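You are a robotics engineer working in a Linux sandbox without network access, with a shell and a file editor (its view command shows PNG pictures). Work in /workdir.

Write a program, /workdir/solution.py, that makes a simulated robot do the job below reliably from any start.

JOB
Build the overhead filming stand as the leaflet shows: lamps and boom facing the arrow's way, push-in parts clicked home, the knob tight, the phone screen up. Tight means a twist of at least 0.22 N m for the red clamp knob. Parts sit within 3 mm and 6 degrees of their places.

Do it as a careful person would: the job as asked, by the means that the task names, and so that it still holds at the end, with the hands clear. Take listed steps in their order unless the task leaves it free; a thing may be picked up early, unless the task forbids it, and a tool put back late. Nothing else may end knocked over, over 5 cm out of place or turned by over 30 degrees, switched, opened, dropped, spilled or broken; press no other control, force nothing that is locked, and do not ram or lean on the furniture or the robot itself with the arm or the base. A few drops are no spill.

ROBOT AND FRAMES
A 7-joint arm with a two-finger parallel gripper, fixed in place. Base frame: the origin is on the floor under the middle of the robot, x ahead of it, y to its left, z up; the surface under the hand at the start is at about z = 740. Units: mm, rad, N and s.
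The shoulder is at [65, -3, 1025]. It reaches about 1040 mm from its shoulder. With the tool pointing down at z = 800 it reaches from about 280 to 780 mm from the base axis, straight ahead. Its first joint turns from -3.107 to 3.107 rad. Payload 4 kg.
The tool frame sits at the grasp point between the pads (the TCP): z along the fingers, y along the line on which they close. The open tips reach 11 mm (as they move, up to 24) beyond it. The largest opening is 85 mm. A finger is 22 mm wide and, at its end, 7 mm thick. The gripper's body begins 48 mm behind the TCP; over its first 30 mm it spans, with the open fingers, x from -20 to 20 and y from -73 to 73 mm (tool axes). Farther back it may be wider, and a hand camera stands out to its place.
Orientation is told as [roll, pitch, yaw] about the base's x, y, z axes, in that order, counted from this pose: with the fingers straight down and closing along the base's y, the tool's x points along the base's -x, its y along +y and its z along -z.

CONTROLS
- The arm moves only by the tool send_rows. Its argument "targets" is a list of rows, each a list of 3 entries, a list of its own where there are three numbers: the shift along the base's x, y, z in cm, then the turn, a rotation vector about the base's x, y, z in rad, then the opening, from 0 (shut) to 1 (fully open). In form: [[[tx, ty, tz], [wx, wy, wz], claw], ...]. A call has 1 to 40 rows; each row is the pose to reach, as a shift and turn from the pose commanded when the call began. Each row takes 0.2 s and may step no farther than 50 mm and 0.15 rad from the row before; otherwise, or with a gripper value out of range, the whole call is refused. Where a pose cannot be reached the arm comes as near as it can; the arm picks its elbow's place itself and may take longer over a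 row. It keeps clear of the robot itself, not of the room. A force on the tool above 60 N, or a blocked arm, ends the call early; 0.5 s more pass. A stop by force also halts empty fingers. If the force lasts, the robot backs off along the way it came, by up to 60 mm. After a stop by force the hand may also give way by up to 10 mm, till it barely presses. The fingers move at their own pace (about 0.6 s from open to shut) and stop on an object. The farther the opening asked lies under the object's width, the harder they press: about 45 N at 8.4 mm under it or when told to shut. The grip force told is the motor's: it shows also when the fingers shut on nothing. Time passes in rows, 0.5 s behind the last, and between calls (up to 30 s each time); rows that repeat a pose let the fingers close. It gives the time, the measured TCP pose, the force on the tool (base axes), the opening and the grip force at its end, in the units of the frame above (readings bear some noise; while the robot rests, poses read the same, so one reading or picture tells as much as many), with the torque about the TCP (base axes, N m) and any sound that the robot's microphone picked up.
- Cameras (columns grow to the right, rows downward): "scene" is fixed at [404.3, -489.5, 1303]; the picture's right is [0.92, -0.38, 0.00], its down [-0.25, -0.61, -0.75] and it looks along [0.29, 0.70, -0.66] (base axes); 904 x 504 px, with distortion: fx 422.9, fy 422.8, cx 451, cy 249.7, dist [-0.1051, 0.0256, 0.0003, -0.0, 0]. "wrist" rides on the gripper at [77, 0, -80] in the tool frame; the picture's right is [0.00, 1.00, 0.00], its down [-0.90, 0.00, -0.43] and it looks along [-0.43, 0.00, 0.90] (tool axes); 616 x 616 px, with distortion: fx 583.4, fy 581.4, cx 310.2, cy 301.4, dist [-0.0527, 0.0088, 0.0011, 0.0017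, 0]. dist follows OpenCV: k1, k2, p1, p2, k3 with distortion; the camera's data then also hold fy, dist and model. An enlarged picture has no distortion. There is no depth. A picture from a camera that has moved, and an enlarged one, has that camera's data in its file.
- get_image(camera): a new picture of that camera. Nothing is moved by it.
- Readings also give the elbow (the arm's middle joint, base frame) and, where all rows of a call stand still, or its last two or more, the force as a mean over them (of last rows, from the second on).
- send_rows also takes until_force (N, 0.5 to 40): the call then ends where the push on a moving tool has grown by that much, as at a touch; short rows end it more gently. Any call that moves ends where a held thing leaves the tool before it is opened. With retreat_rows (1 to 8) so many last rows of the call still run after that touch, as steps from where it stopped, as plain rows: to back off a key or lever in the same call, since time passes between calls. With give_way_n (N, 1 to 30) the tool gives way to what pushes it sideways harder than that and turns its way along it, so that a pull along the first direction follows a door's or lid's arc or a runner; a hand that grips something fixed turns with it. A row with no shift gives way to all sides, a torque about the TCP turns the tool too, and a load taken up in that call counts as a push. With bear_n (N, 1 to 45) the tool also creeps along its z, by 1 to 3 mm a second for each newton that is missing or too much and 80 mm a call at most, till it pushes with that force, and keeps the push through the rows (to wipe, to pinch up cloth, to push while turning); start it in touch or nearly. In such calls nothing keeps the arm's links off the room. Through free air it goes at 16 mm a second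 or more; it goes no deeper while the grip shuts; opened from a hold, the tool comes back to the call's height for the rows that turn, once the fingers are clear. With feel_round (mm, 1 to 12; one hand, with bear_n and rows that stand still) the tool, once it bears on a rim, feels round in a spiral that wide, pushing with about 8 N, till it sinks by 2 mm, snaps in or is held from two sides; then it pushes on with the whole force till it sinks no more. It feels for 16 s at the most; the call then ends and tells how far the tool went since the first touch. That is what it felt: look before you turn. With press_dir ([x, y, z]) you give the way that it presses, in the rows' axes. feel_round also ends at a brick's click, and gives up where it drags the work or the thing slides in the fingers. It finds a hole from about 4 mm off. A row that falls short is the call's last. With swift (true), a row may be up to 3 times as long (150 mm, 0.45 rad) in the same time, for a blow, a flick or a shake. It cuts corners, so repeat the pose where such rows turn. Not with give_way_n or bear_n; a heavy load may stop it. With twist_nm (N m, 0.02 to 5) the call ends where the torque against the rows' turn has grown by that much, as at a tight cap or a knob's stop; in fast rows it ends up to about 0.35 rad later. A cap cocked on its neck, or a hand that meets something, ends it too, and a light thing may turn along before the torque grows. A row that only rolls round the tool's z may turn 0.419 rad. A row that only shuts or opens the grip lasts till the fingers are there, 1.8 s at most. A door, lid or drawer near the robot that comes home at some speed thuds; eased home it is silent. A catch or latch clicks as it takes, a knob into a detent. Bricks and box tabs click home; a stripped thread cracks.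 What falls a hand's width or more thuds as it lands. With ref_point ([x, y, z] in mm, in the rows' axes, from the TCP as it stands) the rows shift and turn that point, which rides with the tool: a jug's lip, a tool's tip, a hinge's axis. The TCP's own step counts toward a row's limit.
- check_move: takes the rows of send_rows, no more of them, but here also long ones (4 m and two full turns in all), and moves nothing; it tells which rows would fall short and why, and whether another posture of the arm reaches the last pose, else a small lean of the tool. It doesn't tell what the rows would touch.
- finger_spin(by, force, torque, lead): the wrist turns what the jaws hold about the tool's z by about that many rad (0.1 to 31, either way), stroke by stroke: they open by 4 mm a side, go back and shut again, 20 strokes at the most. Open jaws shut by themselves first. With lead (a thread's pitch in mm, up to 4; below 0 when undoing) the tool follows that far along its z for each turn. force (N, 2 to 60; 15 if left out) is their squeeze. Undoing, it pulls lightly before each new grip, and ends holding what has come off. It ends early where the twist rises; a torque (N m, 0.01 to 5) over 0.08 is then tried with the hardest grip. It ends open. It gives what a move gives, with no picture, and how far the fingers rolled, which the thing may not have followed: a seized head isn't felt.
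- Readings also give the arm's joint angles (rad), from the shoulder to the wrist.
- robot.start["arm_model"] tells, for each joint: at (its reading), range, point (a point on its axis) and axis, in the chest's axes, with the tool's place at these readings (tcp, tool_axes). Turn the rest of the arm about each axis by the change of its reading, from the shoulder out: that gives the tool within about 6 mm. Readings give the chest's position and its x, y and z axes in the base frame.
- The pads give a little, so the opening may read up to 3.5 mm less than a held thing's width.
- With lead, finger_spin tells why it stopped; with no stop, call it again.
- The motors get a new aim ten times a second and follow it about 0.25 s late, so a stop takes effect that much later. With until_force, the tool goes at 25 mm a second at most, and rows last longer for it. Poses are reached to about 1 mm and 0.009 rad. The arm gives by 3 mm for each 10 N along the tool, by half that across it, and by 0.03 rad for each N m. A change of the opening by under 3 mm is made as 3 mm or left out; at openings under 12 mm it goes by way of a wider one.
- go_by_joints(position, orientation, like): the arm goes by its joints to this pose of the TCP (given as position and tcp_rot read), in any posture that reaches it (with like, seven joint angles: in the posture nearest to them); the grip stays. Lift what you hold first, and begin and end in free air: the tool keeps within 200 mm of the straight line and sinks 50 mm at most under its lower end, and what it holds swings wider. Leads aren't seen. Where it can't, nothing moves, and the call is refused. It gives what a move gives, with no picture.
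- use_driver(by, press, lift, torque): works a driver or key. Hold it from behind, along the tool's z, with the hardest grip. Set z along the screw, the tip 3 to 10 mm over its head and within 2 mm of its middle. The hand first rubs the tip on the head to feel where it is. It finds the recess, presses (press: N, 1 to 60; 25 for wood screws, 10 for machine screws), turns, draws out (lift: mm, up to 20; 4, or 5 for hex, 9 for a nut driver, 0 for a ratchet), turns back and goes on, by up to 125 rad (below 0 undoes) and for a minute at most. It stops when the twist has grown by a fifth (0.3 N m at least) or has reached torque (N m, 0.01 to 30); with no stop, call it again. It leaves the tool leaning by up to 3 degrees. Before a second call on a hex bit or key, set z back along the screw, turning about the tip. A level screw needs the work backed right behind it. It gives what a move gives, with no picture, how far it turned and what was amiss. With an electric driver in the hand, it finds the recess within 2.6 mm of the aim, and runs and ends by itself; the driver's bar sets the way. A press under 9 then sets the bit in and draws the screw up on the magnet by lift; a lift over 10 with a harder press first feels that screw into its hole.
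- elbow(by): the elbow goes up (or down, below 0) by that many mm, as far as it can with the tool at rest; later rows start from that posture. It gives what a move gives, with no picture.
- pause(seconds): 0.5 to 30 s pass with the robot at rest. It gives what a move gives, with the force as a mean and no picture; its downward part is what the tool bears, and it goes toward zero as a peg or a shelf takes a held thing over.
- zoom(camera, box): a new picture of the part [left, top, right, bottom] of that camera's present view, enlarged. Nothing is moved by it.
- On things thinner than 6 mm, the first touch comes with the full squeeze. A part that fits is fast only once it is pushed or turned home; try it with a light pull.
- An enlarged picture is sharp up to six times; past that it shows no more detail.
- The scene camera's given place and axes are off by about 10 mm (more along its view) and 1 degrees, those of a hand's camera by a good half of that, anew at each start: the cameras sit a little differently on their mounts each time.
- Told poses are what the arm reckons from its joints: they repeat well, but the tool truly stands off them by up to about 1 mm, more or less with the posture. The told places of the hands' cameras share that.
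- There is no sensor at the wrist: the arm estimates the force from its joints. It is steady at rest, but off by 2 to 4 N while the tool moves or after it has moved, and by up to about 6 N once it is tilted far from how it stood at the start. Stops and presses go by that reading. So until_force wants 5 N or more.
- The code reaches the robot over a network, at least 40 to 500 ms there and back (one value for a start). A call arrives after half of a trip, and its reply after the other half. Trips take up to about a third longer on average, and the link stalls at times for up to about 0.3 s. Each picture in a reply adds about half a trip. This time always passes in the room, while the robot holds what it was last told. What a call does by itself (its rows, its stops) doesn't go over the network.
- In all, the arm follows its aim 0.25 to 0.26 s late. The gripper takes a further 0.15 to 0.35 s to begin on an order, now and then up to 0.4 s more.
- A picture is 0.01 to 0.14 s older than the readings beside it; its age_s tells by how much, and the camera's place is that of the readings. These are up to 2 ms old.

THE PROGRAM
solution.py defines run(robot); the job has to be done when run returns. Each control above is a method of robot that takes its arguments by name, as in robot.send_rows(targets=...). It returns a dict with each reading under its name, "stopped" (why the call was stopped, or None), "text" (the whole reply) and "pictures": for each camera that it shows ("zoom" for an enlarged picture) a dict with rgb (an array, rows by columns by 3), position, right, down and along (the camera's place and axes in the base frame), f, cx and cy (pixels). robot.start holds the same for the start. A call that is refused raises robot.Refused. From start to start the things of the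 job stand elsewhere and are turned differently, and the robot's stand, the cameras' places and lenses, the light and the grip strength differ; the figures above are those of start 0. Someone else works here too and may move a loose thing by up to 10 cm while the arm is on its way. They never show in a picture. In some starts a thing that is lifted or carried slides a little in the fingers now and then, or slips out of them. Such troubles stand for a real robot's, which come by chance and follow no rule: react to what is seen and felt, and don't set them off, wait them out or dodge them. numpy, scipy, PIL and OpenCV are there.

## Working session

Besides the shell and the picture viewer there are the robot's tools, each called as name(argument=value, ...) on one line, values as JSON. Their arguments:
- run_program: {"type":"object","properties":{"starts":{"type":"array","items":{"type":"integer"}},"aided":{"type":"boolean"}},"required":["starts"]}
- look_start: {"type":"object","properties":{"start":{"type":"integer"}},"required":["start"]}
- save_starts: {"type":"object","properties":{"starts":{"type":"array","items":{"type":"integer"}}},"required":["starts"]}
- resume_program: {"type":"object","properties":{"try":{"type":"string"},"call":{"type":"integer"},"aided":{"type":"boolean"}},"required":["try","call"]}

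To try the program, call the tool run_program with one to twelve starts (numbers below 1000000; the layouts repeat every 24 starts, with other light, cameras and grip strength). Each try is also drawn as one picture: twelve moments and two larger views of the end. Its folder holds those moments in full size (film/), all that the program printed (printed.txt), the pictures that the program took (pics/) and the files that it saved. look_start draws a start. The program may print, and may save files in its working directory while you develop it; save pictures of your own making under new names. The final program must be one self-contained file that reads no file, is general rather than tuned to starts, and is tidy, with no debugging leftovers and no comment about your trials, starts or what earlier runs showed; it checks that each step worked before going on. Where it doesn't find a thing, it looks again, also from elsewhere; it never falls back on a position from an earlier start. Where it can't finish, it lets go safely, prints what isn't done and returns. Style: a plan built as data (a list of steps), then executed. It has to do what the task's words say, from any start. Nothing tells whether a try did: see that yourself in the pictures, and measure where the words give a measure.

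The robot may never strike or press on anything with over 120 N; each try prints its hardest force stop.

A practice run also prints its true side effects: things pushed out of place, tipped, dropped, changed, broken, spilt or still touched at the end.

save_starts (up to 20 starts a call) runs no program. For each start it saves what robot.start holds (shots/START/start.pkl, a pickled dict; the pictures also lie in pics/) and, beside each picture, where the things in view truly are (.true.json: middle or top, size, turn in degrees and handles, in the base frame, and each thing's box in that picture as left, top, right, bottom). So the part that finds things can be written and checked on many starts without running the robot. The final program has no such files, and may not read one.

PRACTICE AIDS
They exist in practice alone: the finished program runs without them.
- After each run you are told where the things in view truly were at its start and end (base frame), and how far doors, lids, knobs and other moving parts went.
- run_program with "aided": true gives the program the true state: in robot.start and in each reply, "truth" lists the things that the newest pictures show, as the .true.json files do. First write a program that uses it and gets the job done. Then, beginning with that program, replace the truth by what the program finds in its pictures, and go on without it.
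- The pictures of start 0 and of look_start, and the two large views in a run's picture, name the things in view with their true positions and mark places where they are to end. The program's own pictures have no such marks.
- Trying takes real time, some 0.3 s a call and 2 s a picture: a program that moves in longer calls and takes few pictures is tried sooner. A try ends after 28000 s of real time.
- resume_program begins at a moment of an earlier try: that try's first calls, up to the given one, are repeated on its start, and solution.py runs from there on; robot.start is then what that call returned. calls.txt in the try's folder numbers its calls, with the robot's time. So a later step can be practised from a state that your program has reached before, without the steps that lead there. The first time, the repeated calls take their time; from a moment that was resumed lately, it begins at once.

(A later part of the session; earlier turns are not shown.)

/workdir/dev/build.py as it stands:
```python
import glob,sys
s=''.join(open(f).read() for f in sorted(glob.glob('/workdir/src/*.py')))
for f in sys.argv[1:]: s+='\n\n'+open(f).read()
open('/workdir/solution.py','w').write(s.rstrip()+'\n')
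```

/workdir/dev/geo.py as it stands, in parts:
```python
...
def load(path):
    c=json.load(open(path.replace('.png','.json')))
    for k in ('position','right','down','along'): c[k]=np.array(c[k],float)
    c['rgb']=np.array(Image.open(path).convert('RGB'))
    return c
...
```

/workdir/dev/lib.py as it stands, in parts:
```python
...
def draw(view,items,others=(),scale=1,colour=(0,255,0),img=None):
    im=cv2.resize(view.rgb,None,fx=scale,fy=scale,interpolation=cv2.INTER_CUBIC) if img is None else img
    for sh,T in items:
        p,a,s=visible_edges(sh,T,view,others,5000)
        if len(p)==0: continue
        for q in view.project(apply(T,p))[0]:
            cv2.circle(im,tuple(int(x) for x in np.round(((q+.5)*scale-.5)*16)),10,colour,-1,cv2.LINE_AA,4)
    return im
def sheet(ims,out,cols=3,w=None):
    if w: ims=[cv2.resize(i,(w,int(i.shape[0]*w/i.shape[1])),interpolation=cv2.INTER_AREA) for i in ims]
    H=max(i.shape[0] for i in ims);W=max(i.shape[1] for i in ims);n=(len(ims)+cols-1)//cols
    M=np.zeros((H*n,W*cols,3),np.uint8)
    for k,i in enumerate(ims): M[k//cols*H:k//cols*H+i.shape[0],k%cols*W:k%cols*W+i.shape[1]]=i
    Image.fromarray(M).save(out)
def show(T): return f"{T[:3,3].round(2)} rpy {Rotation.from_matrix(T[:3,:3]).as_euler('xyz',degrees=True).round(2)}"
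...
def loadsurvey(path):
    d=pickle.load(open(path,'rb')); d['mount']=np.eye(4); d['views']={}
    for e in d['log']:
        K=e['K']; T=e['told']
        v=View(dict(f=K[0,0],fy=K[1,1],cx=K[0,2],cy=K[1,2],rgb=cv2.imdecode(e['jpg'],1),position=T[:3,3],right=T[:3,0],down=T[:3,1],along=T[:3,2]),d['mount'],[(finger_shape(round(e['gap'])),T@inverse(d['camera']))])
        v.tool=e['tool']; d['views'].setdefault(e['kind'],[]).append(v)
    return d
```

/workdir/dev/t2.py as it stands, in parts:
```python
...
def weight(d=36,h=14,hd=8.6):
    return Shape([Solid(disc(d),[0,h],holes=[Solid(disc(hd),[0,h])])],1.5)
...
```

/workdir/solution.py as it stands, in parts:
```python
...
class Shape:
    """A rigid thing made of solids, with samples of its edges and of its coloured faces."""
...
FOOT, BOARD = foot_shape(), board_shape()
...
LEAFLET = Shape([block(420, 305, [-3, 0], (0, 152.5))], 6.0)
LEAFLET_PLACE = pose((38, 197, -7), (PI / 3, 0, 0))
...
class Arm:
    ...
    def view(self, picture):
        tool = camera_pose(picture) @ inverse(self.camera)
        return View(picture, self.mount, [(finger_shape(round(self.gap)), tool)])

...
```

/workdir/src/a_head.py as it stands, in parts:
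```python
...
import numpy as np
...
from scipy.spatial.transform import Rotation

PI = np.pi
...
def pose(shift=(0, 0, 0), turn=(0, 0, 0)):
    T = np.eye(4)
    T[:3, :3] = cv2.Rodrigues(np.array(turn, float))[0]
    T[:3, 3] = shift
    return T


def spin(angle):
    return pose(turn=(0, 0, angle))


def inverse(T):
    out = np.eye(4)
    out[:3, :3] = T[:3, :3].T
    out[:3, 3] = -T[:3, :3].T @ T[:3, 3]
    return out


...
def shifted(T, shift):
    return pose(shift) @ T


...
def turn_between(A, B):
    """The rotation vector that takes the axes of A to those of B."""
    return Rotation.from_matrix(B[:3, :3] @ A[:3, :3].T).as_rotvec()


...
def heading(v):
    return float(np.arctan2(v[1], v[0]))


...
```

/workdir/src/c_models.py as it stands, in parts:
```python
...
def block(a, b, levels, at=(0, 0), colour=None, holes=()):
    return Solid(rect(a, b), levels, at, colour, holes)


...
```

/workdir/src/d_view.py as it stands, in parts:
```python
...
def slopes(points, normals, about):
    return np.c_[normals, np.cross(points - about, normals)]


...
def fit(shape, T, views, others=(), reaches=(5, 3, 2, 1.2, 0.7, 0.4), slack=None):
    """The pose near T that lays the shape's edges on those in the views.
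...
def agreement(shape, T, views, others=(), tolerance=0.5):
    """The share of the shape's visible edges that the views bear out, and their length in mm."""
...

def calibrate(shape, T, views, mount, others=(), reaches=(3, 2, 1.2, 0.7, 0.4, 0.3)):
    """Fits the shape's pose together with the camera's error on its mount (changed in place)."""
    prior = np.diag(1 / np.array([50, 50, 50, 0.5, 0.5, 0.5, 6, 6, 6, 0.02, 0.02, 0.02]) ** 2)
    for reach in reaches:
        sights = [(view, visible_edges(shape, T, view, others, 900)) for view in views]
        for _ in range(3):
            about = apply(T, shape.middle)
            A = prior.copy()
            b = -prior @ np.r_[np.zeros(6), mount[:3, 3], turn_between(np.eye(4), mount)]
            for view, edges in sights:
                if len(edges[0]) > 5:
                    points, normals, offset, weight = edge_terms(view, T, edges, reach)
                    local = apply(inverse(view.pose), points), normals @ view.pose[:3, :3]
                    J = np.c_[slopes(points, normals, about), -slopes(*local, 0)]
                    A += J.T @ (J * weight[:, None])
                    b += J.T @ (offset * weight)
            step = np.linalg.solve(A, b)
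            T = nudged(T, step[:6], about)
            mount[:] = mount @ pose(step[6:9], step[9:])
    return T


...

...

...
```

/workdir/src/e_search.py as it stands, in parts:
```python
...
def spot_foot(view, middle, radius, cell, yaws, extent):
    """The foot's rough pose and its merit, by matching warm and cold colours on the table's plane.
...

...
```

run_program(starts=[0,1,2,3,4,5,6,7,8,9,10,11])

```text
start 0: the program ran to its end; ended at 71 s after 44 calls; force stops 0; side effects: none; picture: runs/008_start0/film.png
truly, at the start (base frame, mm): steel counterweight middle [332.0, 153.0, 747.0], turned -160.0 degrees; steel counterweight middle [509.0, 234.0, 756.0], turned -91.0 degrees; wooden boom middle [721.0, -9.0, 776.0], turned 99.0 degrees; red phone middle [555.0, -235.0, 762.0], turned -90.0 degrees; small fill lamp middle [740.0, 416.0, 786.0], turned -15.0 degrees; small microphone middle [689.0, 189.0, 791.0], turned -54.0 degrees; square column middle [641.0, 246.0, 833.0], turned 60.0 degrees; red clamp knob middle [522.0, 325.0, 756.0], turned -1.0 degrees; yellow phone cradle middle [449.0, -73.0, 752.0], turned 54.0 degrees
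truly, at the end (base frame, mm): steel counterweight middle [332.0, 153.0, 747.0], turned -160.0 degrees; steel counterweight middle [509.0, 234.0, 756.0], turned -91.0 degrees; wooden boom middle [721.0, -9.0, 776.0], turned 99.0 degrees; red phone middle [555.0, -235.0, 762.0], turned -90.0 degrees; small fill lamp middle [740.0, 416.0, 786.0], turned -15.0 degrees; small microphone middle [689.0, 189.0, 791.0], turned -54.0 degrees; square column middle [641.0, 246.0, 833.0], turned 60.0 degrees; red clamp knob middle [522.0, 325.0, 756.0], turned -1.0 degrees; yellow phone cradle middle [449.0, -73.0, 752.0], turned 54.0 degrees
[575.08178206  92.68803872 749.82951871] -1.5725433148919785 (np.float64(0.7881896574882437), np.float64(7238.347813107874))

start 1: the program ran to its end; ended at 71 s after 42 calls; force stops 0; side effects: none; picture: runs/008_start1/film.png
truly, at the start (base frame, mm): steel counterweight middle [555.0, 252.0, 756.0], turned 88.0 degrees; steel counterweight middle [404.0, 157.0, 747.0], turned -172.0 degrees; wooden boom middle [758.0, -62.0, 776.0], turned 96.0 degrees; red phone middle [605.0, -285.0, 762.0], turned -90.0 degrees; small fill lamp middle [769.0, 324.0, 795.0], turned -92.0 degrees; small fill lamp middle [767.0, 244.0, 795.0], turned -170.0 degrees; small microphone middle [754.0, 111.0, 791.0], turned -70.0 degrees; square column middle [655.0, -69.0, 833.0], turned 14.0 degrees; red clamp knob middle [635.0, 245.0, 756.0], turned -90.0 degrees; yellow phone cradle middle [557.0, -153.0, 761.0], turned -32.0 degrees; filming stand parts board middle [645.0, 5.0, 756.0], turned -90.0 degrees; blue iron foot middle [625.0, 43.0, 769.0], turned -90.0 degrees
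truly, at the end (base frame, mm): wooden boom middle [758.0, -62.0, 776.0], turned 96.0 degrees; small fill lamp middle [769.0, 324.0, 795.0], turned -92.0 degrees; square column middle [655.0, -69.0, 833.0], turned 14.0 degrees
[625.49298192  42.47909215 749.34028619] -1.5700331978422017 (np.float64(0.8378978788054509), np.float64(7143.314209085684))

start 2: the program ran to its end; ended at 79 s after 44 calls; force stops 0; side effects: none; picture: runs/008_start2/film.png
truly, at the start (base frame, mm): steel counterweight middle [533.0, 151.0, 756.0], turned -136.0 degrees; steel counterweight middle [537.0, -75.0, 756.0], turned 53.0 degrees; wooden boom middle [691.0, -131.0, 776.0], turned -77.0 degrees; red phone middle [555.0, -285.0, 762.0], turned -90.0 degrees; small fill lamp middle [719.0, 373.0, 786.0], turned 158.0 degrees; small fill lamp middle [710.0, 286.0, 795.0], turned 17.0 degrees; small microphone middle [582.0, 229.0, 791.0], turned 141.0 degrees; square column middle [779.0, 55.0, 815.0], turned -125.0 degrees; red clamp knob middle [472.0, 246.0, 756.0], turned 29.0 degrees; yellow phone cradle middle [511.0, -152.0, 761.0], turned -90.0 degrees; blue iron foot middle [575.0, 43.0, 769.0], turned -90.0 degrees
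truly, at the end (base frame, mm): steel counterweight middle [533.0, 151.0, 756.0], turned -136.0 degrees; steel counterweight middle [537.0, -75.0, 756.0], turned 53.0 degrees; wooden boom middle [691.0, -131.0, 776.0], turned -77.0 degrees; red phone middle [555.0, -285.0, 762.0], turned -90.0 degrees; small fill lamp middle [719.0, 373.0, 786.0], turned 158.0 degrees; small fill lamp middle [710.0, 286.0, 795.0], turned 17.0 degrees; small microphone middle [582.0, 229.0, 791.0], turned 141.0 degrees; square column middle [779.0, 55.0, 815.0], turned -125.0 degrees; red clamp knob middle [472.0, 246.0, 756.0], turned 29.0 degrees; yellow phone cradle middle [511.0, -152.0, 761.0], turned -90.0 degrees
[574.51039568  42.46902306 749.52861787] -1.5712513983658227 (np.float64(0.7876604302036673), np.float64(7188.421206281742))

start 3: the program ran to its end; ended at 68 s after 44 calls; force stops 0; side effects: none; picture: runs/008_start3/film.png
truly, at the start (base frame, mm): steel counterweight middle [587.0, -70.0, 756.0], turned -48.0 degrees; steel counterweight middle [509.0, 138.0, 754.0], turned 95.0 degrees; wooden boom middle [740.0, -204.0, 776.0], turned -90.0 degrees; red phone middle [605.0, -285.0, 762.0], turned -90.0 degrees; small fill lamp middle [711.0, 262.0, 795.0], turned -148.0 degrees; small fill lamp middle [759.0, 369.0, 786.0], turned 162.0 degrees; small microphone middle [680.0, 193.0, 791.0], turned -159.0 degrees; square column middle [740.0, 89.0, 833.0], turned 69.0 degrees; red clamp knob middle [379.0, 142.0, 747.0], turned -77.0 degrees; yellow phone cradle middle [605.0, -180.0, 762.0], turned -90.0 degrees; blue iron foot middle [625.0, 43.0, 769.0], turned -90.0 degrees; filming stand parts board middle [645.0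, 5.0, 756.0], turned -90.0 degrees
truly, at the end (base frame, mm): steel counterweight middle [587.0, -70.0, 756.0], turned -48.0 degrees; steel counterweight middle [509.0, 138.0, 754.0], turned 95.0 degrees; wooden boom middle [740.0, -204.0, 776.0], turned -90.0 degrees; red phone middle [605.0, -285.0, 762.0], turned -90.0 degrees; small fill lamp middle [711.0, 262.0, 795.0], turned -148.0 degrees; small fill lamp middle [759.0, 369.0, 786.0], turned 162.0 degrees; small microphone middle [680.0, 193.0, 791.0], turned -159.0 degrees; square column middle [740.0, 89.0, 833.0], turned 69.0 degrees; red clamp knob middle [379.0, 142.0, 747.0], turned -77.0 degrees; yellow phone cradle middle [605.0, -180.0, 762.0], turned -90.0 degrees
[625.76198489  42.85289774 749.93936637] -1.544769911743791 (np.float64(0.7791349878743105), np.float64(7385.209100916954))

start 4: the program ran to its end; ended at 66 s after 44 calls; force stops 0; side effects: none; picture: runs/008_start4/film.png
truly, at the start (base frame, mm): steel counterweight middle [552.0, 116.0, 756.0], turned -58.0 degrees; steel counterweight middle [474.0, 98.0, 756.0], turned 21.0 degrees; wooden boom middle [637.0, -145.0, 776.0], turned -169.0 degrees; red phone middle [555.0, -335.0, 762.0], turned -90.0 degrees; small fill lamp middle [701.0, 201.0, 795.0], turned 30.0 degrees; small fill lamp middle [732.0, 283.0, 786.0], turned 154.0 degrees; small microphone middle [701.0, -71.0, 791.0], turned 42.0 degrees; square column middle [701.0, 25.0, 833.0], turned -122.0 degrees; red clamp knob middle [472.0, 187.0, 756.0], turned -116.0 degrees; yellow phone cradle middle [442.0, -169.0, 752.0], turned 17.0 degrees; blue iron foot middle [575.0, -7.0, 769.0], turned -90.0 degrees; filming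 stand parts board middle [595.0, -45.0, 756.0], turned -90.0 degrees
truly, at the end (base frame, mm): steel counterweight middle [552.0, 116.0, 756.0], turned -58.0 degrees; steel counterweight middle [474.0, 98.0, 756.0], turned 21.0 degrees; wooden boom middle [637.0, -145.0, 776.0], turned -169.0 degrees; red phone middle [555.0, -335.0, 762.0], turned -90.0 degrees; small fill lamp middle [701.0, 201.0, 795.0], turned 30.0 degrees; small fill lamp middle [732.0, 283.0, 786.0], turned 154.0 degrees; small microphone middle [701.0, -71.0, 791.0], turned 42.0 degrees; square column middle [701.0, 25.0, 833.0], turned -122.0 degrees; red clamp knob middle [472.0, 187.0, 756.0], turned -116.0 degrees; yellow phone cradle middle [442.0, -169.0, 752.0], turned 17.0 degrees
[577.25121099  -6.81542965 747.68199374] -1.5401688484448826 (np.float64(0.36815539595028524), np.float64(7152.545391751269))

start 5: the program ran to its end; ended at 66 s after 42 calls; force stops 0; side effects: none; picture: runs/008_start5/film.png
truly, at the start (base frame, mm): steel counterweight middle [535.0, 186.0, 756.0], turned 33.0 degrees; steel counterweight middle [387.0, 209.0, 747.0], turned 87.0 degrees; wooden boom middle [749.0, -9.0, 776.0], turned -78.0 degrees; red phone middle [605.0, -285.0, 762.0], turned -90.0 degrees; small fill lamp middle [687.0, 242.0, 795.0], turned -55.0 degrees; small fill lamp middle [781.0, 272.0, 786.0], turned 91.0 degrees; small microphone middle [759.0, -149.0, 791.0], turned 171.0 degrees; square column middle [661.0, -58.0, 833.0], turned -84.0 degrees; red clamp knob middle [400.0, 128.0, 747.0], turned 157.0 degrees; yellow phone cradle middle [584.0, -151.0, 761.0], turned -169.0 degrees; filming stand parts board middle [645.0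, 5.0, 756.0], turned -90.0 degrees; blue iron foot middle [625.0, 43.0, 769.0], turned -90.0 degrees
truly, at the end (base frame, mm): steel counterweight middle [387.0, 209.0, 747.0], turned 87.0 degrees; wooden boom middle [749.0, -9.0, 776.0], turned -78.0 degrees; small fill lamp middle [687.0, 242.0, 795.0], turned -55.0 degrees; small fill lamp middle [781.0, 272.0, 786.0], turned 91.0 degrees; square column middle [661.0, -58.0, 833.0], turned -84.0 degrees
[623.90438365  41.38425514 749.90870106] -1.5906048414500085 (np.float64(0.7486804880976382), np.float64(7229.809011743388))

start 6: the program ran to its end; ended at 69 s after 43 calls; force stops 0; side effects: none; picture: runs/008_start6/film.png
truly, at the start (base frame, mm): steel counterweight middle [224.0, -407.0, 753.0], turned -38.0 degrees; steel counterweight middle [323.0, -453.0, 756.0], turned 157.0 degrees; wooden boom middle [31.0, -646.0, 776.0], turned -178.0 degrees; red phone middle [-235.0, -505.0, 762.0], turned -180.0 degrees; small fill lamp middle [413.0, -639.0, 786.0], turned 0.0 degrees; small fill lamp middle [357.0, -653.0, 795.0], turned -97.0 degrees; small microphone middle [263.0, -668.0, 791.0], turned -39.0 degrees; square column middle [196.0, -547.0, 833.0], turned -12.0 degrees; red clamp knob middle [304.0, -546.0, 756.0], turned 35.0 degrees; yellow phone cradle middle [-117.0, -409.0, 760.0], turned 35.0 degrees
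truly, at the end (base frame, mm): steel counterweight middle [224.0, -407.0, 753.0], turned -38.0 degrees; steel counterweight middle [323.0, -453.0, 756.0], turned 157.0 degrees; wooden boom middle [31.0, -646.0, 776.0], turned -178.0 degrees; red phone middle [-235.0, -505.0, 762.0], turned -180.0 degrees; small fill lamp middle [413.0, -639.0, 786.0], turned 0.0 degrees; small fill lamp middle [357.0, -653.0, 795.0], turned -97.0 degrees; small microphone middle [263.0, -668.0, 791.0], turned -39.0 degrees; square column middle [196.0, -547.0, 833.0], turned -12.0 degrees; red clamp knob middle [304.0, -546.0, 756.0], turned 35.0 degrees; yellow phone cradle middle [-117.0, -409.0, 760.0], turned 35.0 degrees
[  93.85973276 -526.04472325  749.99794314] -3.1351717113556647 (np.float64(0.8161949877346858), np.float64(7302.823510695959))

start 7: the program ran to its end; ended at 64 s after 44 calls; force stops 0; side effects: none; picture: runs/008_start7/film.png
truly, at the start (base frame, mm): steel counterweight middle [518.0, 270.0, 756.0], turned 102.0 degrees; steel counterweight middle [445.0, 151.0, 747.0], turned 24.0 degrees; wooden boom middle [690.0, -204.0, 776.0], turned -90.0 degrees; red phone middle [555.0, -285.0, 762.0], turned -90.0 degrees; small fill lamp middle [670.0, 344.0, 795.0], turned -11.0 degrees; small fill lamp middle [719.0, 295.0, 795.0], turned 169.0 degrees; small microphone middle [706.0, 54.0, 791.0], turned -65.0 degrees; square column middle [629.0, 174.0, 833.0], turned -10.0 degrees; red clamp knob middle [394.0, 266.0, 747.0], turned 80.0 degrees; yellow phone cradle middle [447.0, -156.0, 752.0], turned 48.0 degrees; blue iron foot middle [575.0, 43.0, 769.0], turned -90.0 degrees; filming stand parts board middle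 [595.0, 5.0, 756.0], turned -90.0 degrees
truly, at the end (base frame, mm): steel counterweight middle [518.0, 270.0, 756.0], turned 102.0 degrees; steel counterweight middle [445.0, 151.0, 747.0], turned 24.0 degrees; wooden boom middle [690.0, -204.0, 776.0], turned -90.0 degrees; red phone middle [555.0, -285.0, 762.0], turned -90.0 degrees; small fill lamp middle [670.0, 344.0, 795.0], turned -11.0 degrees; small fill lamp middle [719.0, 295.0, 795.0], turned 169.0 degrees; small microphone middle [706.0, 54.0, 791.0], turned -65.0 degrees; square column middle [629.0, 174.0, 833.0], turned -10.0 degrees; red clamp knob middle [394.0, 266.0, 747.0], turned 80.0 degrees; yellow phone cradle middle [447.0, -156.0, 752.0], turned 48.0 degrees
[575.92437487  43.87482864 749.86074296] -1.5674982539573454 (np.float64(0.8379223072500278), np.float64(7338.603618925161))

start 8: the program ran to its end; ended at 69 s after 44 calls; force stops 0; side effects: none; picture: runs/008_start8/film.png
truly, at the start (base frame, mm): steel counterweight middle [520.0, 58.0, 756.0], turned -76.0 degrees; steel counterweight middle [514.0, 173.0, 756.0], turned 23.0 degrees; wooden boom middle [690.0, -304.0, 776.0], turned -90.0 degrees; red phone middle [555.0, -385.0, 762.0], turned -90.0 degrees; small fill lamp middle [696.0, 267.0, 786.0], turned 160.0 degrees; small fill lamp middle [715.0, 172.0, 795.0], turned -38.0 degrees; small microphone middle [722.0, 48.0, 791.0], turned 5.0 degrees; square column middle [691.0, 114.0, 833.0], turned 12.0 degrees; red clamp knob middle [599.0, 175.0, 756.0], turned 93.0 degrees; yellow phone cradle middle [448.0, -215.0, 752.0], turned 36.0 degrees; blue iron foot middle [575.0, -57.0, 769.0], turned -90.0 degrees; filming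 stand parts board middle [595.0, -95.0, 756.0], turned -90.0 degrees
truly, at the end (base frame, mm): steel counterweight middle [520.0, 58.0, 756.0], turned -76.0 degrees; steel counterweight middle [514.0, 173.0, 756.0], turned 23.0 degrees; wooden boom middle [690.0, -304.0, 776.0], turned -90.0 degrees; red phone middle [555.0, -385.0, 762.0], turned -90.0 degrees; small fill lamp middle [696.0, 267.0, 786.0], turned 160.0 degrees; small fill lamp middle [715.0, 172.0, 795.0], turned -38.0 degrees; small microphone middle [722.0, 48.0, 791.0], turned 5.0 degrees; square column middle [691.0, 114.0, 833.0], turned 12.0 degrees; red clamp knob middle [599.0, 175.0, 756.0], turned 93.0 degrees; yellow phone cradle middle [448.0, -215.0, 752.0], turned 36.0 degrees
[575.46402482 -55.26821132 749.89458141] -1.5774098819483384 (np.float64(0.7745115816654847), np.float64(7157.171782171062))

start 9: the program ran to its end; ended at 57 s after 42 calls; force stops 0; side effects: none; picture: runs/008_start9/film.png
truly, at the start (base frame, mm): steel counterweight middle [517.0, 260.0, 756.0], turned 130.0 degrees; steel counterweight middle [431.0, 209.0, 747.0], turned -14.0 degrees; wooden boom middle [690.0, -204.0, 776.0], turned -90.0 degrees; red phone middle [555.0, -285.0, 762.0], turned -90.0 degrees; small fill lamp middle [610.0, 297.0, 759.0], turned 149.0 degrees; small fill lamp middle [597.0, 544.0, 750.0], turned 106.0 degrees; small microphone middle [721.0, 189.0, 791.0], turned 99.0 degrees; square column middle [691.0, 29.0, 833.0], turned 66.0 degrees; red clamp knob middle [458.0, 128.0, 754.0], turned 73.0 degrees; yellow phone cradle middle [446.0, -167.0, 752.0], turned 25.0 degrees; filming stand parts board middle [595.0, 5.0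, 756.0], turned -90.0 degrees; blue iron foot middle [575.0, 43.0, 769.0], turned -90.0 degrees
truly, at the end (base frame, mm): steel counterweight middle [517.0, 260.0, 756.0], turned 130.0 degrees; steel counterweight middle [431.0, 209.0, 747.0], turned -14.0 degrees; wooden boom middle [690.0, -204.0, 776.0], turned -90.0 degrees; red phone middle [555.0, -285.0, 762.0], turned -90.0 degrees; small fill lamp middle [610.0, 297.0, 759.0], turned 149.0 degrees; small fill lamp middle [597.0, 544.0, 750.0], turned 106.0 degrees; square column middle [691.0, 29.0, 833.0], turned 66.0 degrees; red clamp knob middle [458.0, 128.0, 754.0], turned 73.0 degrees; yellow phone cradle middle [446.0, -167.0, 752.0], turned 25.0 degrees
[573.81884608  43.20103069 749.76680812] -1.5741806553880462 (np.float64(0.8466387025713698), np.float64(7257.219961920285))

start 10: the program ran to its end; ended at 68 s after 44 calls; force stops 0; side effects: none; picture: runs/008_start10/film.png
truly, at the start (base frame, mm): steel counterweight middle [447.0, 107.0, 751.0], turned 87.0 degrees; steel counterweight middle [398.0, 208.0, 747.0], turned -123.0 degrees; wooden boom middle [696.0, -142.0, 776.0], turned 97.0 degrees; red phone middle [555.0, -385.0, 762.0], turned -90.0 degrees; small fill lamp middle [684.0, 164.0, 795.0], turned -93.0 degrees; small fill lamp middle [738.0, 185.0, 786.0], turned 145.0 degrees; small microphone middle [696.0, 45.0, 791.0], turned 96.0 degrees; square column middle [712.0, 104.0, 833.0], turned 85.0 degrees; red clamp knob middle [600.0, 164.0, 756.0], turned -37.0 degrees; yellow phone cradle middle [541.0, -232.0, 761.0], turned 45.0 degrees
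truly, at the end (base frame, mm): steel counterweight middle [398.0, 208.0, 747.0], turned -123.0 degrees; wooden boom middle [696.0, -142.0, 776.0], turned 97.0 degrees; small fill lamp middle [738.0, 185.0, 786.0], turned 145.0 degrees; red clamp knob middle [600.0, 164.0, 756.0], turned -37.0 degrees
[576.02077413 -56.89604924 748.71080056] -1.5442607468743126 (np.float64(0.7509359943767029), np.float64(7256.395195313538))

start 11: the program ran to its end; ended at 73 s after 44 calls; force stops 0; side effects: none; picture: runs/008_start11/film.png
truly, at the start (base frame, mm): steel counterweight middle [471.0, 178.0, 756.0], turned -107.0 degrees; steel counterweight middle [543.0, 240.0, 756.0], turned -162.0 degrees; wooden boom middle [708.0, -206.0, 776.0], turned -84.0 degrees; red phone middle [555.0, -285.0, 762.0], turned -90.0 degrees; small fill lamp middle [618.0, 243.0, 795.0], turned 122.0 degrees; small fill lamp middle [678.0, 363.0, 786.0], turned -73.0 degrees; small microphone middle [664.0, -53.0, 791.0], turned -76.0 degrees; square column middle [600.0, -59.0, 833.0], turned 111.0 degrees; red clamp knob middle [345.0, 179.0, 747.0], turned -109.0 degrees; yellow phone cradle middle [492.0, -174.0, 761.0], turned 110.0 degrees
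truly, at the end (base frame, mm): steel counterweight middle [471.0, 178.0, 756.0], turned -107.0 degrees; steel counterweight middle [543.0, 240.0, 756.0], turned -162.0 degrees; wooden boom middle [708.0, -206.0, 776.0], turned -84.0 degrees; red phone middle [555.0, -285.0, 762.0], turned -90.0 degrees; small fill lamp middle [618.0, 243.0, 795.0], turned 122.0 degrees; small fill lamp middle [678.0, 363.0, 786.0], turned -73.0 degrees; small microphone middle [664.0, -53.0, 791.0], turned -76.0 degrees; square column middle [600.0, -59.0, 833.0], turned 111.0 degrees; red clamp knob middle [345.0, 179.0, 747.0], turned -109.0 degrees; yellow phone cradle middle [492.0, -174.0, 761.0], turned 110.0 degrees
[575.38649669  42.07291736 749.89433264] -1.5722328931254168 (np.float64(0.7333394637770075), np.float64(7217.52737807365))
```

```bash
cd /workdir
python3 - <<'E'
s=open('/workdir/src/d_view.py').read()
s+='''def guess_mount(poses, views, mount):
    """One pose and the camera's error on its mount (changed in place) from the poses fitted in single views."""
    sightings = [inverse(view.pose) @ T for T, view in zip(poses, views)]

    def errors(x):
        T = poses[0] @ pose(x[:3], x[3:6])
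        offs = [inverse(T) @ view.told @ pose(x[6:9], x[9:]) @ seen for view, seen in zip(views, sightings)]
        return np.concatenate([x[6:9] / 10, x[9:] / 0.02,
                               *(np.r_[D[:3, 3], 100 * turn_between(np.eye(4), D)] for D in offs)])

    x = least_squares(errors, np.zeros(12), loss="soft_l1").x
    mount[:] = pose(x[6:9], x[9:])
    return poses[0] @ pose(x[:3], x[3:6])


'''
open('/workdir/src/d_view.py','w').write(s)
s=open('/workdir/src/a_head.py').read()
s=s.replace("from scipy.spatial","from scipy.optimize import least_squares\nfrom scipy.spatial")
open('/workdir/src/a_head.py','w').write(s)
s=open('/workdir/src/e_search.py').read()
s+='''def fit_foot(view, guess, radius):
    """The foot's pose in one view and its agreement, from a rough guess."""
    yaws = heading(guess[:3, 0]) + np.radians(np.arange(-9, 10, 3))
    rough = spot_foot(view, guess[:3, 3], radius, 1.5, yaws, 90)[0]
    fits = [fit(FOOT, shifted(rough, (rough[:3, 3] - view.pose[:3, 3]) * farther), [view],
                reaches=(8, 6, 4, 3, 2, 1.2, 0.7)) for farther in (0, 0.025, -0.025)]
    return max(((T, agreement(FOOT, T, [view])[0]) for T in fits), key=lambda found: found[1])


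'''
open('/workdir/src/e_search.py','w').write(s)
E
cat > dev/t6.py <<'E'
exec(open('/workdir/dev/lib.py').read())
import time
KIT=Shape(FOOT.solids+BOARD.solids,3)
out={}
for s in range(12):
    t=time.time()
    d=loadsurvey(f'runs/008_start{s}/survey.pkl'); V=d['views']['foot']; m=d['mount']
    fs=[fit_foot(v,d['F'],40) for v in V]
    F=guess_mount([f[0] for f in fs],V,m)
    F=calibrate(FOOT,F,V,m,reaches=(2,1.2,.7))
    F=calibrate(KIT,F,V+d['views']['survey'],m,reaches=(3,2,1.2,.7,.4))
    L=fit(LEAFLET,F@LEAFLET_PLACE,d['views']['survey']+d['views']['wide'],reaches=(25,18,12,8,5,3,2,1),slack=(np.eye(3),(30,30,.1,.0005,.0005,.1)))
    print(s,np.round([f[1] for f in fs],2),show(F),'|',show(m),round(agreement(FOOT,F,V)[0],2),round(time.time()-t,1),'\n      leaflet',show(inverse(F)@L),round(agreement(LEAFLET,L,d['views']['survey'],tolerance=2)[0],2))
    out[s]=(F,m.copy(),L)
    if s==0:
        for e in d['log'][:8]: print('   aim err',show(inverse(e['aim'])@e['told']))
pickle.dump(out,open('dev/calib.pkl','wb'))
E
python3 dev/t6.py
```

```text
0 [0.8  0.9  0.88 0.83 0.88] [574.96  92.66 750.2 ] rpy [  0.     0.07 -90.02] | [ 5.41 -2.69  1.06] rpy [-0.09  0.45 -0.35] 0.77 1.9 
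      leaflet [ 38.51 194.43  -6.9 ] rpy [60.   -0.04 -0.07] 0.87
   aim err [ 76.87  -0.31 -81.13] rpy [-25.42   0.24  89.83]
   aim err [ 76.89  -0.04 -81.47] rpy [-25.4    0.04  90.11]
   aim err [ 77.94   0.56 -80.42] rpy [-25.66   0.    90.22]
   aim err [ 77.02   0.51 -81.4 ] rpy [-25.36  -0.03  89.96]
   aim err [ 76.39  -0.25 -80.61] rpy [-25.44   0.02  89.94]
   aim err [ 76.89  -0.59 -80.9 ] rpy [-25.66   0.12  89.82]
   aim err [ 76.43   0.14 -81.14] rpy [-25.31  -0.07  90.1 ]
   aim err [ 76.65   0.34 -81.58] rpy [-25.47  -0.19  89.9 ]
1 [0.83 0.9  0.9  0.87 0.91] [625.44  42.43 749.37] rpy [  0.01   0.02 -90.04] | [0.36 3.01 0.03] rpy [0.12 0.11 0.01] 0.83 1.8 
      leaflet [ 49.51 202.05  -6.87] rpy [59.99 -0.05 -1.26] 0.88
2 [0.84 0.92 0.92 0.89 0.91] [574.41  42.44 749.56] rpy [ -0.14   0.   -90.08] | [-4.03  1.31  8.33] rpy [-0.1  -0.18  0.06] 0.74 1.9 
      leaflet [ 25.34 199.86  -6.98] rpy [60.   -0.04 -0.97] 0.85
3 [0.81 0.89 0.9  0.83 0.87] [625.89  42.89 750.27] rpy [  0.25   0.01 -88.89] | [ -0.95  -3.71 -12.62] rpy [-0.11  0.14 -0.3 ] 0.74 1.9 
      leaflet [ 39.83 189.86  -6.95] rpy [60.    0.01  1.2 ] 0.32
4 [0.8  0.9  0.88 0.85 0.87] [575.4   -6.94 750.03] rpy [ -0.06  -0.02 -89.95] | [ 6.33 -2.98 -7.76] rpy [ 0.38  0.08 -0.01] 0.7 1.8 
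      leaflet [ 52.85 203.49  -6.92] rpy [59.99 -0.06  0.36] 0.86
5 [0.82 0.9  0.91 0.87 0.9 ] [623.75  41.42 750.26] rpy [ -0.09  -0.09 -90.54] | [-1.01  0.4   4.14] rpy [-0.09 -0.23  0.57] 0.73 1.8 
      leaflet [ 45.65 210.35  -7.03] rpy [60.    0.04  0.03] 0.81
6 [0.83 0.93 0.91 0.66 0.89] [  93.89 -525.96  749.95] rpy [   0.03    0.06 -179.98] | [-0.36 -7.56 -4.71] rpy [-0.24 -0.06 -0.27] 0.81 1.8 
      leaflet [ 50.34 205.86  -6.86] rpy [59.99 -0.05 -1.78] 0.84
7 [0.8  0.9  0.88 0.8  0.89] [575.8   43.86 749.75] rpy [  0.03   0.   -89.9 ] | [-3.92 -1.25 -5.34] rpy [ 0.14  0.55 -0.31] 0.82 1.8 
      leaflet [ 38.24 172.92  -6.92] rpy [60.   -0.06  1.09] 0.81
8 [0.81 0.9  0.89 0.86 0.87] [575.4  -55.17 750.17] rpy [ -0.07   0.07 -89.95] | [-1.77  0.47 -3.89] rpy [-0.07 -0.64  0.49] 0.73 1.9 
      leaflet [ 51.05 195.63  -6.94] rpy [60.01 -0.06 -1.93] 0.83
9 [0.81 0.88 0.89 0.86 0.89] [573.74  43.2  750.03] rpy [ -0.2    0.09 -90.  ] | [-2.16  4.08  0.49] rpy [ 0.24  0.28 -0.53] 0.83 1.8 
      leaflet [ 50.78 208.9   -6.95] rpy [60.   -0.    0.65] 0.52
10 [0.81 0.9  0.89 0.86 0.89] [576.04 -56.84 748.55] rpy [  0.04   0.23 -89.14] | [-7.06  1.99 -3.61] rpy [ 0.58  0.93 -1.  ] 0.74 1.8 
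      leaflet [ 32.5  197.61  -6.98] rpy [60.    0.   -1.91] 0.59
11 [0.81 0.91 0.89 0.87 0.89] [575.45  42.06 749.91] rpy [ -0.09  -0.03 -90.03] | [-2.93 -3.98  9.22] rpy [-0.24  0.01  0.3 ] 0.72 1.8 
      leaflet [ 43.59 182.8   -6.96] rpy [59.99 -0.    1.81] 0.6
```

```bash
cd /workdir; cat > dev/t7.py <<'E'
exec(open('/workdir/dev/lib.py').read())
A=[];B=[];C=[];M=[]
vec=lambda T:np.r_[T[:3,3],turn_between(np.eye(4),T)*1000]
N=pose((77,0,-80.9),(0,-0.4448,0))@spin(PI/2)
for s in range(12):
    d=pickle.load(open(f'runs/008_start{s}/survey.pkl','rb'))
    a=np.array([np.r_[(e['told']@inverse(N))[:3,3]-e['aim'][:3,3],1000*turn_between(e['aim'],e['told']@inverse(N))] for e in d['log']])
    b=np.array([np.r_[e['tool'][:3,3]-e['aim'][:3,3],1000*turn_between(e['aim'],e['tool'])] for e in d['log']])
    c=np.array([vec(inverse(e['tool'])@e['told']@inverse(N)) for e in d['log']])
    A.append(a.std(0));B.append(b.std(0));C.append(c.std(0));M.append(c.mean(0))
print('cam-aim',np.mean(A,0));print('read-aim',np.mean(B,0));print('cam-read',np.mean(C,0));print('mean',np.mean(M,0),np.std(M,0)); print(a[:8])
E
python3 dev/t7.py
python3 - <<'E'
s=open('/workdir/src/d_view.py').read()
s=s.replace('''                    J = np.c_[slopes(points, normals, about), -slopes(*local, 0)]
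''','''                    J = np.c_[slopes(points, normals, about), -slopes(*local, 0)]
                    weight *= 30 / max(weight.sum(), 30)
''').replace("reaches=(3, 2, 1.2, 0.7, 0.4, 0.3)):","reaches=(12, 9, 7, 5, 4, 3, 2, 1.5)):")
open('/workdir/src/d_view.py','w').write(s)
s=open('/workdir/dev/t6.py').read()
s=s.replace("    F=calibrate(FOOT,F,V,m,reaches=(2,1.2,.7))\n","").replace(",m,reaches=(3,2,1.2,.7,.4))",",m)").replace("if s==0","if 0").replace("np.round([f[1] for f in fs],2),","").replace("\\n      leaflet","leaflet")
open('/workdir/dev/t6.py','w').write(s)
E
python3 dev/t6.py
```

```text
cam-aim [0.318 0.307 0.287 2.1   2.209 2.026]
read-aim [0.271 0.355 0.355 2.383 2.409 2.159]
cam-read [0.403 0.378 0.255 1.055 1.053 0.801]
mean [-0.077 -0.131  0.046 -0.356  0.097  0.09 ] [0.257 0.315 0.148 0.671 0.643 1.055]
[[ 0.713  0.185 -0.116  0.968  0.108  2.952]
 [ 0.416  0.417 -0.246 -0.847 -0.137 -0.273]
 [ 0.182 -0.505 -0.137 -2.028  0.433  0.479]
 [ 0.684 -0.931  0.187 -2.189 -2.374  3.633]
 [ 0.424 -1.18   0.029 -2.063  0.138 -3.873]
 [ 0.183  0.019 -0.131 -0.323  2.539 -2.563]
 [ 0.052 -0.13   0.332 -1.388  0.16   2.629]
 [ 0.16   0.115  0.181 -4.587 -2.28   0.077]]
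0 [575.    92.69 750.42] rpy [  0.02   0.06 -90.  ] | [ 5.18 -2.61  0.85] rpy [-0.1   0.49 -0.35] 0.77 2.6 leaflet [ 38.55 194.36  -6.89] rpy [60.   -0.04 -0.1 ] 0.87
1 [625.44  42.4  749.41] rpy [  0.01   0.03 -90.03] | [0.35 2.87 0.01] rpy [0.1  0.11 0.  ] 0.83 2.5 leaflet [ 49.47 202.03  -6.86] rpy [59.99 -0.05 -1.26] 0.88
2 [574.32  42.37 749.29] rpy [ -0.1   -0.01 -90.11] | [-3.85  1.58  8.29] rpy [-0.05 -0.22  0.08] 0.72 2.5 leaflet [ 25.29 199.81  -7.  ] rpy [60.01 -0.03 -0.94] 0.86
3 [625.49  43.12 750.49] rpy [ -0.13  -0.07 -90.02] | [  3.84  -3.03 -12.72] rpy [-0.05 -0.55  0.69] 0.65 2.6 leaflet [ 39.1  191.23  -7.04] rpy [60.01  0.    3.04] 0.55
4 [575.47  -6.96 749.79] rpy [  0.04  -0.04 -89.96] | [ 6.46 -3.71 -7.67] rpy [0.3  0.07 0.02] 0.7 2.5 leaflet [ 52.64 203.36  -6.93] rpy [59.99 -0.04  0.38] 0.86
5 [623.85  41.19 748.77] rpy [ -0.07   0.1  -90.14] | [-3.8   0.51  5.27] rpy [-0.03  0.2   0.17] 0.66 2.4 leaflet [ 45.58 210.23  -6.84] rpy [59.99 -0.02 -0.46] 0.9
6 [  93.88 -525.9   750.04] rpy [  -0.04    0.07 -179.99] | [-0.36 -7.05 -4.81] rpy [-0.17 -0.06 -0.26] 0.8 2.5 leaflet [ 50.39 205.98  -6.87] rpy [60.   -0.05 -1.76] 0.84
7 [575.62  43.82 749.76] rpy [ -0.05  -0.03 -89.92] | [-3.49 -0.32 -5.71] rpy [ 0.27  0.49 -0.3 ] 0.77 2.6 leaflet [ 38.23 172.99  -6.97] rpy [60.   -0.04  1.13] 0.82
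8 [575.4  -55.22 750.05] rpy [ -0.1    0.07 -89.96] | [-1.77  0.63 -3.86] rpy [-0.05 -0.65  0.5 ] 0.74 2.6 leaflet [ 51.1  195.68  -6.94] rpy [60.01 -0.06 -1.93] 0.83
9 [573.76  43.16 750.06] rpy [ -0.19   0.1  -89.99] | [-2.04  3.9   0.52] rpy [ 0.21  0.27 -0.52] 0.81 2.6 leaflet [ 50.96 208.92  -6.95] rpy [60.   -0.    0.65] 0.52
10 [575.58 -56.71 749.69] rpy [ -0.08  -0.09 -90.05] | [-1.47  1.88 -5.28] rpy [ 0.51  0.11 -0.31] 0.61 2.6 leaflet [ 32.59 198.62  -6.92] rpy [60.01 -0.05 -1.01] 0.84
11 [575.36  42.08 750.09] rpy [ -0.1    0.02 -89.99] | [-2.89 -3.17  9.08] rpy [-0.15  0.01  0.26] 0.71 2.6 leaflet [ 43.74 182.76  -6.97] rpy [60.   -0.    1.82] 0.6
```

```bash
cd /workdir; cat > dev/t8.py <<'E'
exec(open('/workdir/dev/lib.py').read())
cal=pickle.load(open('dev/calib.pkl','rb')); ims=[]
N=pose((77,0,-80.9),(0,-0.4448,0))@spin(PI/2)
P=Shape([block(22,7,[-20,10],(0,s*(42.5+3.5))) for s in (1,-1)],1)
for s in range(12):
    d=loadsurvey(f'runs/008_start{s}/survey.pkl'); d['mount'][:]=cal[s][1]
    V=d['views']['survey'][5:]
    for v in V: v.hand=[]; v.told=N
    T=fit(P,np.eye(4),V,reaches=(3,2,1.2,.7,.4),slack=(np.eye(3),(3,3,3,.0001,.0001,.02)))
    print(s,show(T),round(agreement(P,T,V)[0],2))
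    if s in (3,10,5): im=draw(V[2],[(P,T)],scale=2); ims+=[im[760:1160,:300],im[760:1160,-300:]]
sheet(ims,'dev/a.png',6)
E
python3 dev/t8.py
```

```text
0 [ 0.47 -0.39 -0.38] rpy [-0.    0.    0.32] 0.55
1 [ 0.75 -0.23  0.66] rpy [-0.   -0.    0.05] 0.57
2 [-0.18 -0.47  0.13] rpy [ 0.   -0.    0.06] 0.64
3 [0.19 0.46 0.1 ] rpy [ 0.    0.   -0.01] 0.5
4 [ 0.33  0.27 -0.71] rpy [ 0.   -0.    0.32] 0.53
5 [ 0.89 -0.86  0.65] rpy [-0.   -0.    0.14] 0.6
6 [-0.11 -0.02 -0.32] rpy [ 0.   -0.   -0.03] 0.61
7 [-0.59  0.17 -0.14] rpy [ 0.    0.   -0.12] 0.53
8 [ 0.36 -0.09  0.  ] rpy [ 0.   -0.    0.03] 0.56
9 [0.46 0.16 0.08] rpy [ 0.   -0.   -0.06] 0.57
10 [ 0.39 -0.21 -0.06] rpy [-0.   -0.    0.03] 0.52
11 [-0.33 -0.13 -0.54] rpy [ 0.    0.   -0.06] 0.62
```

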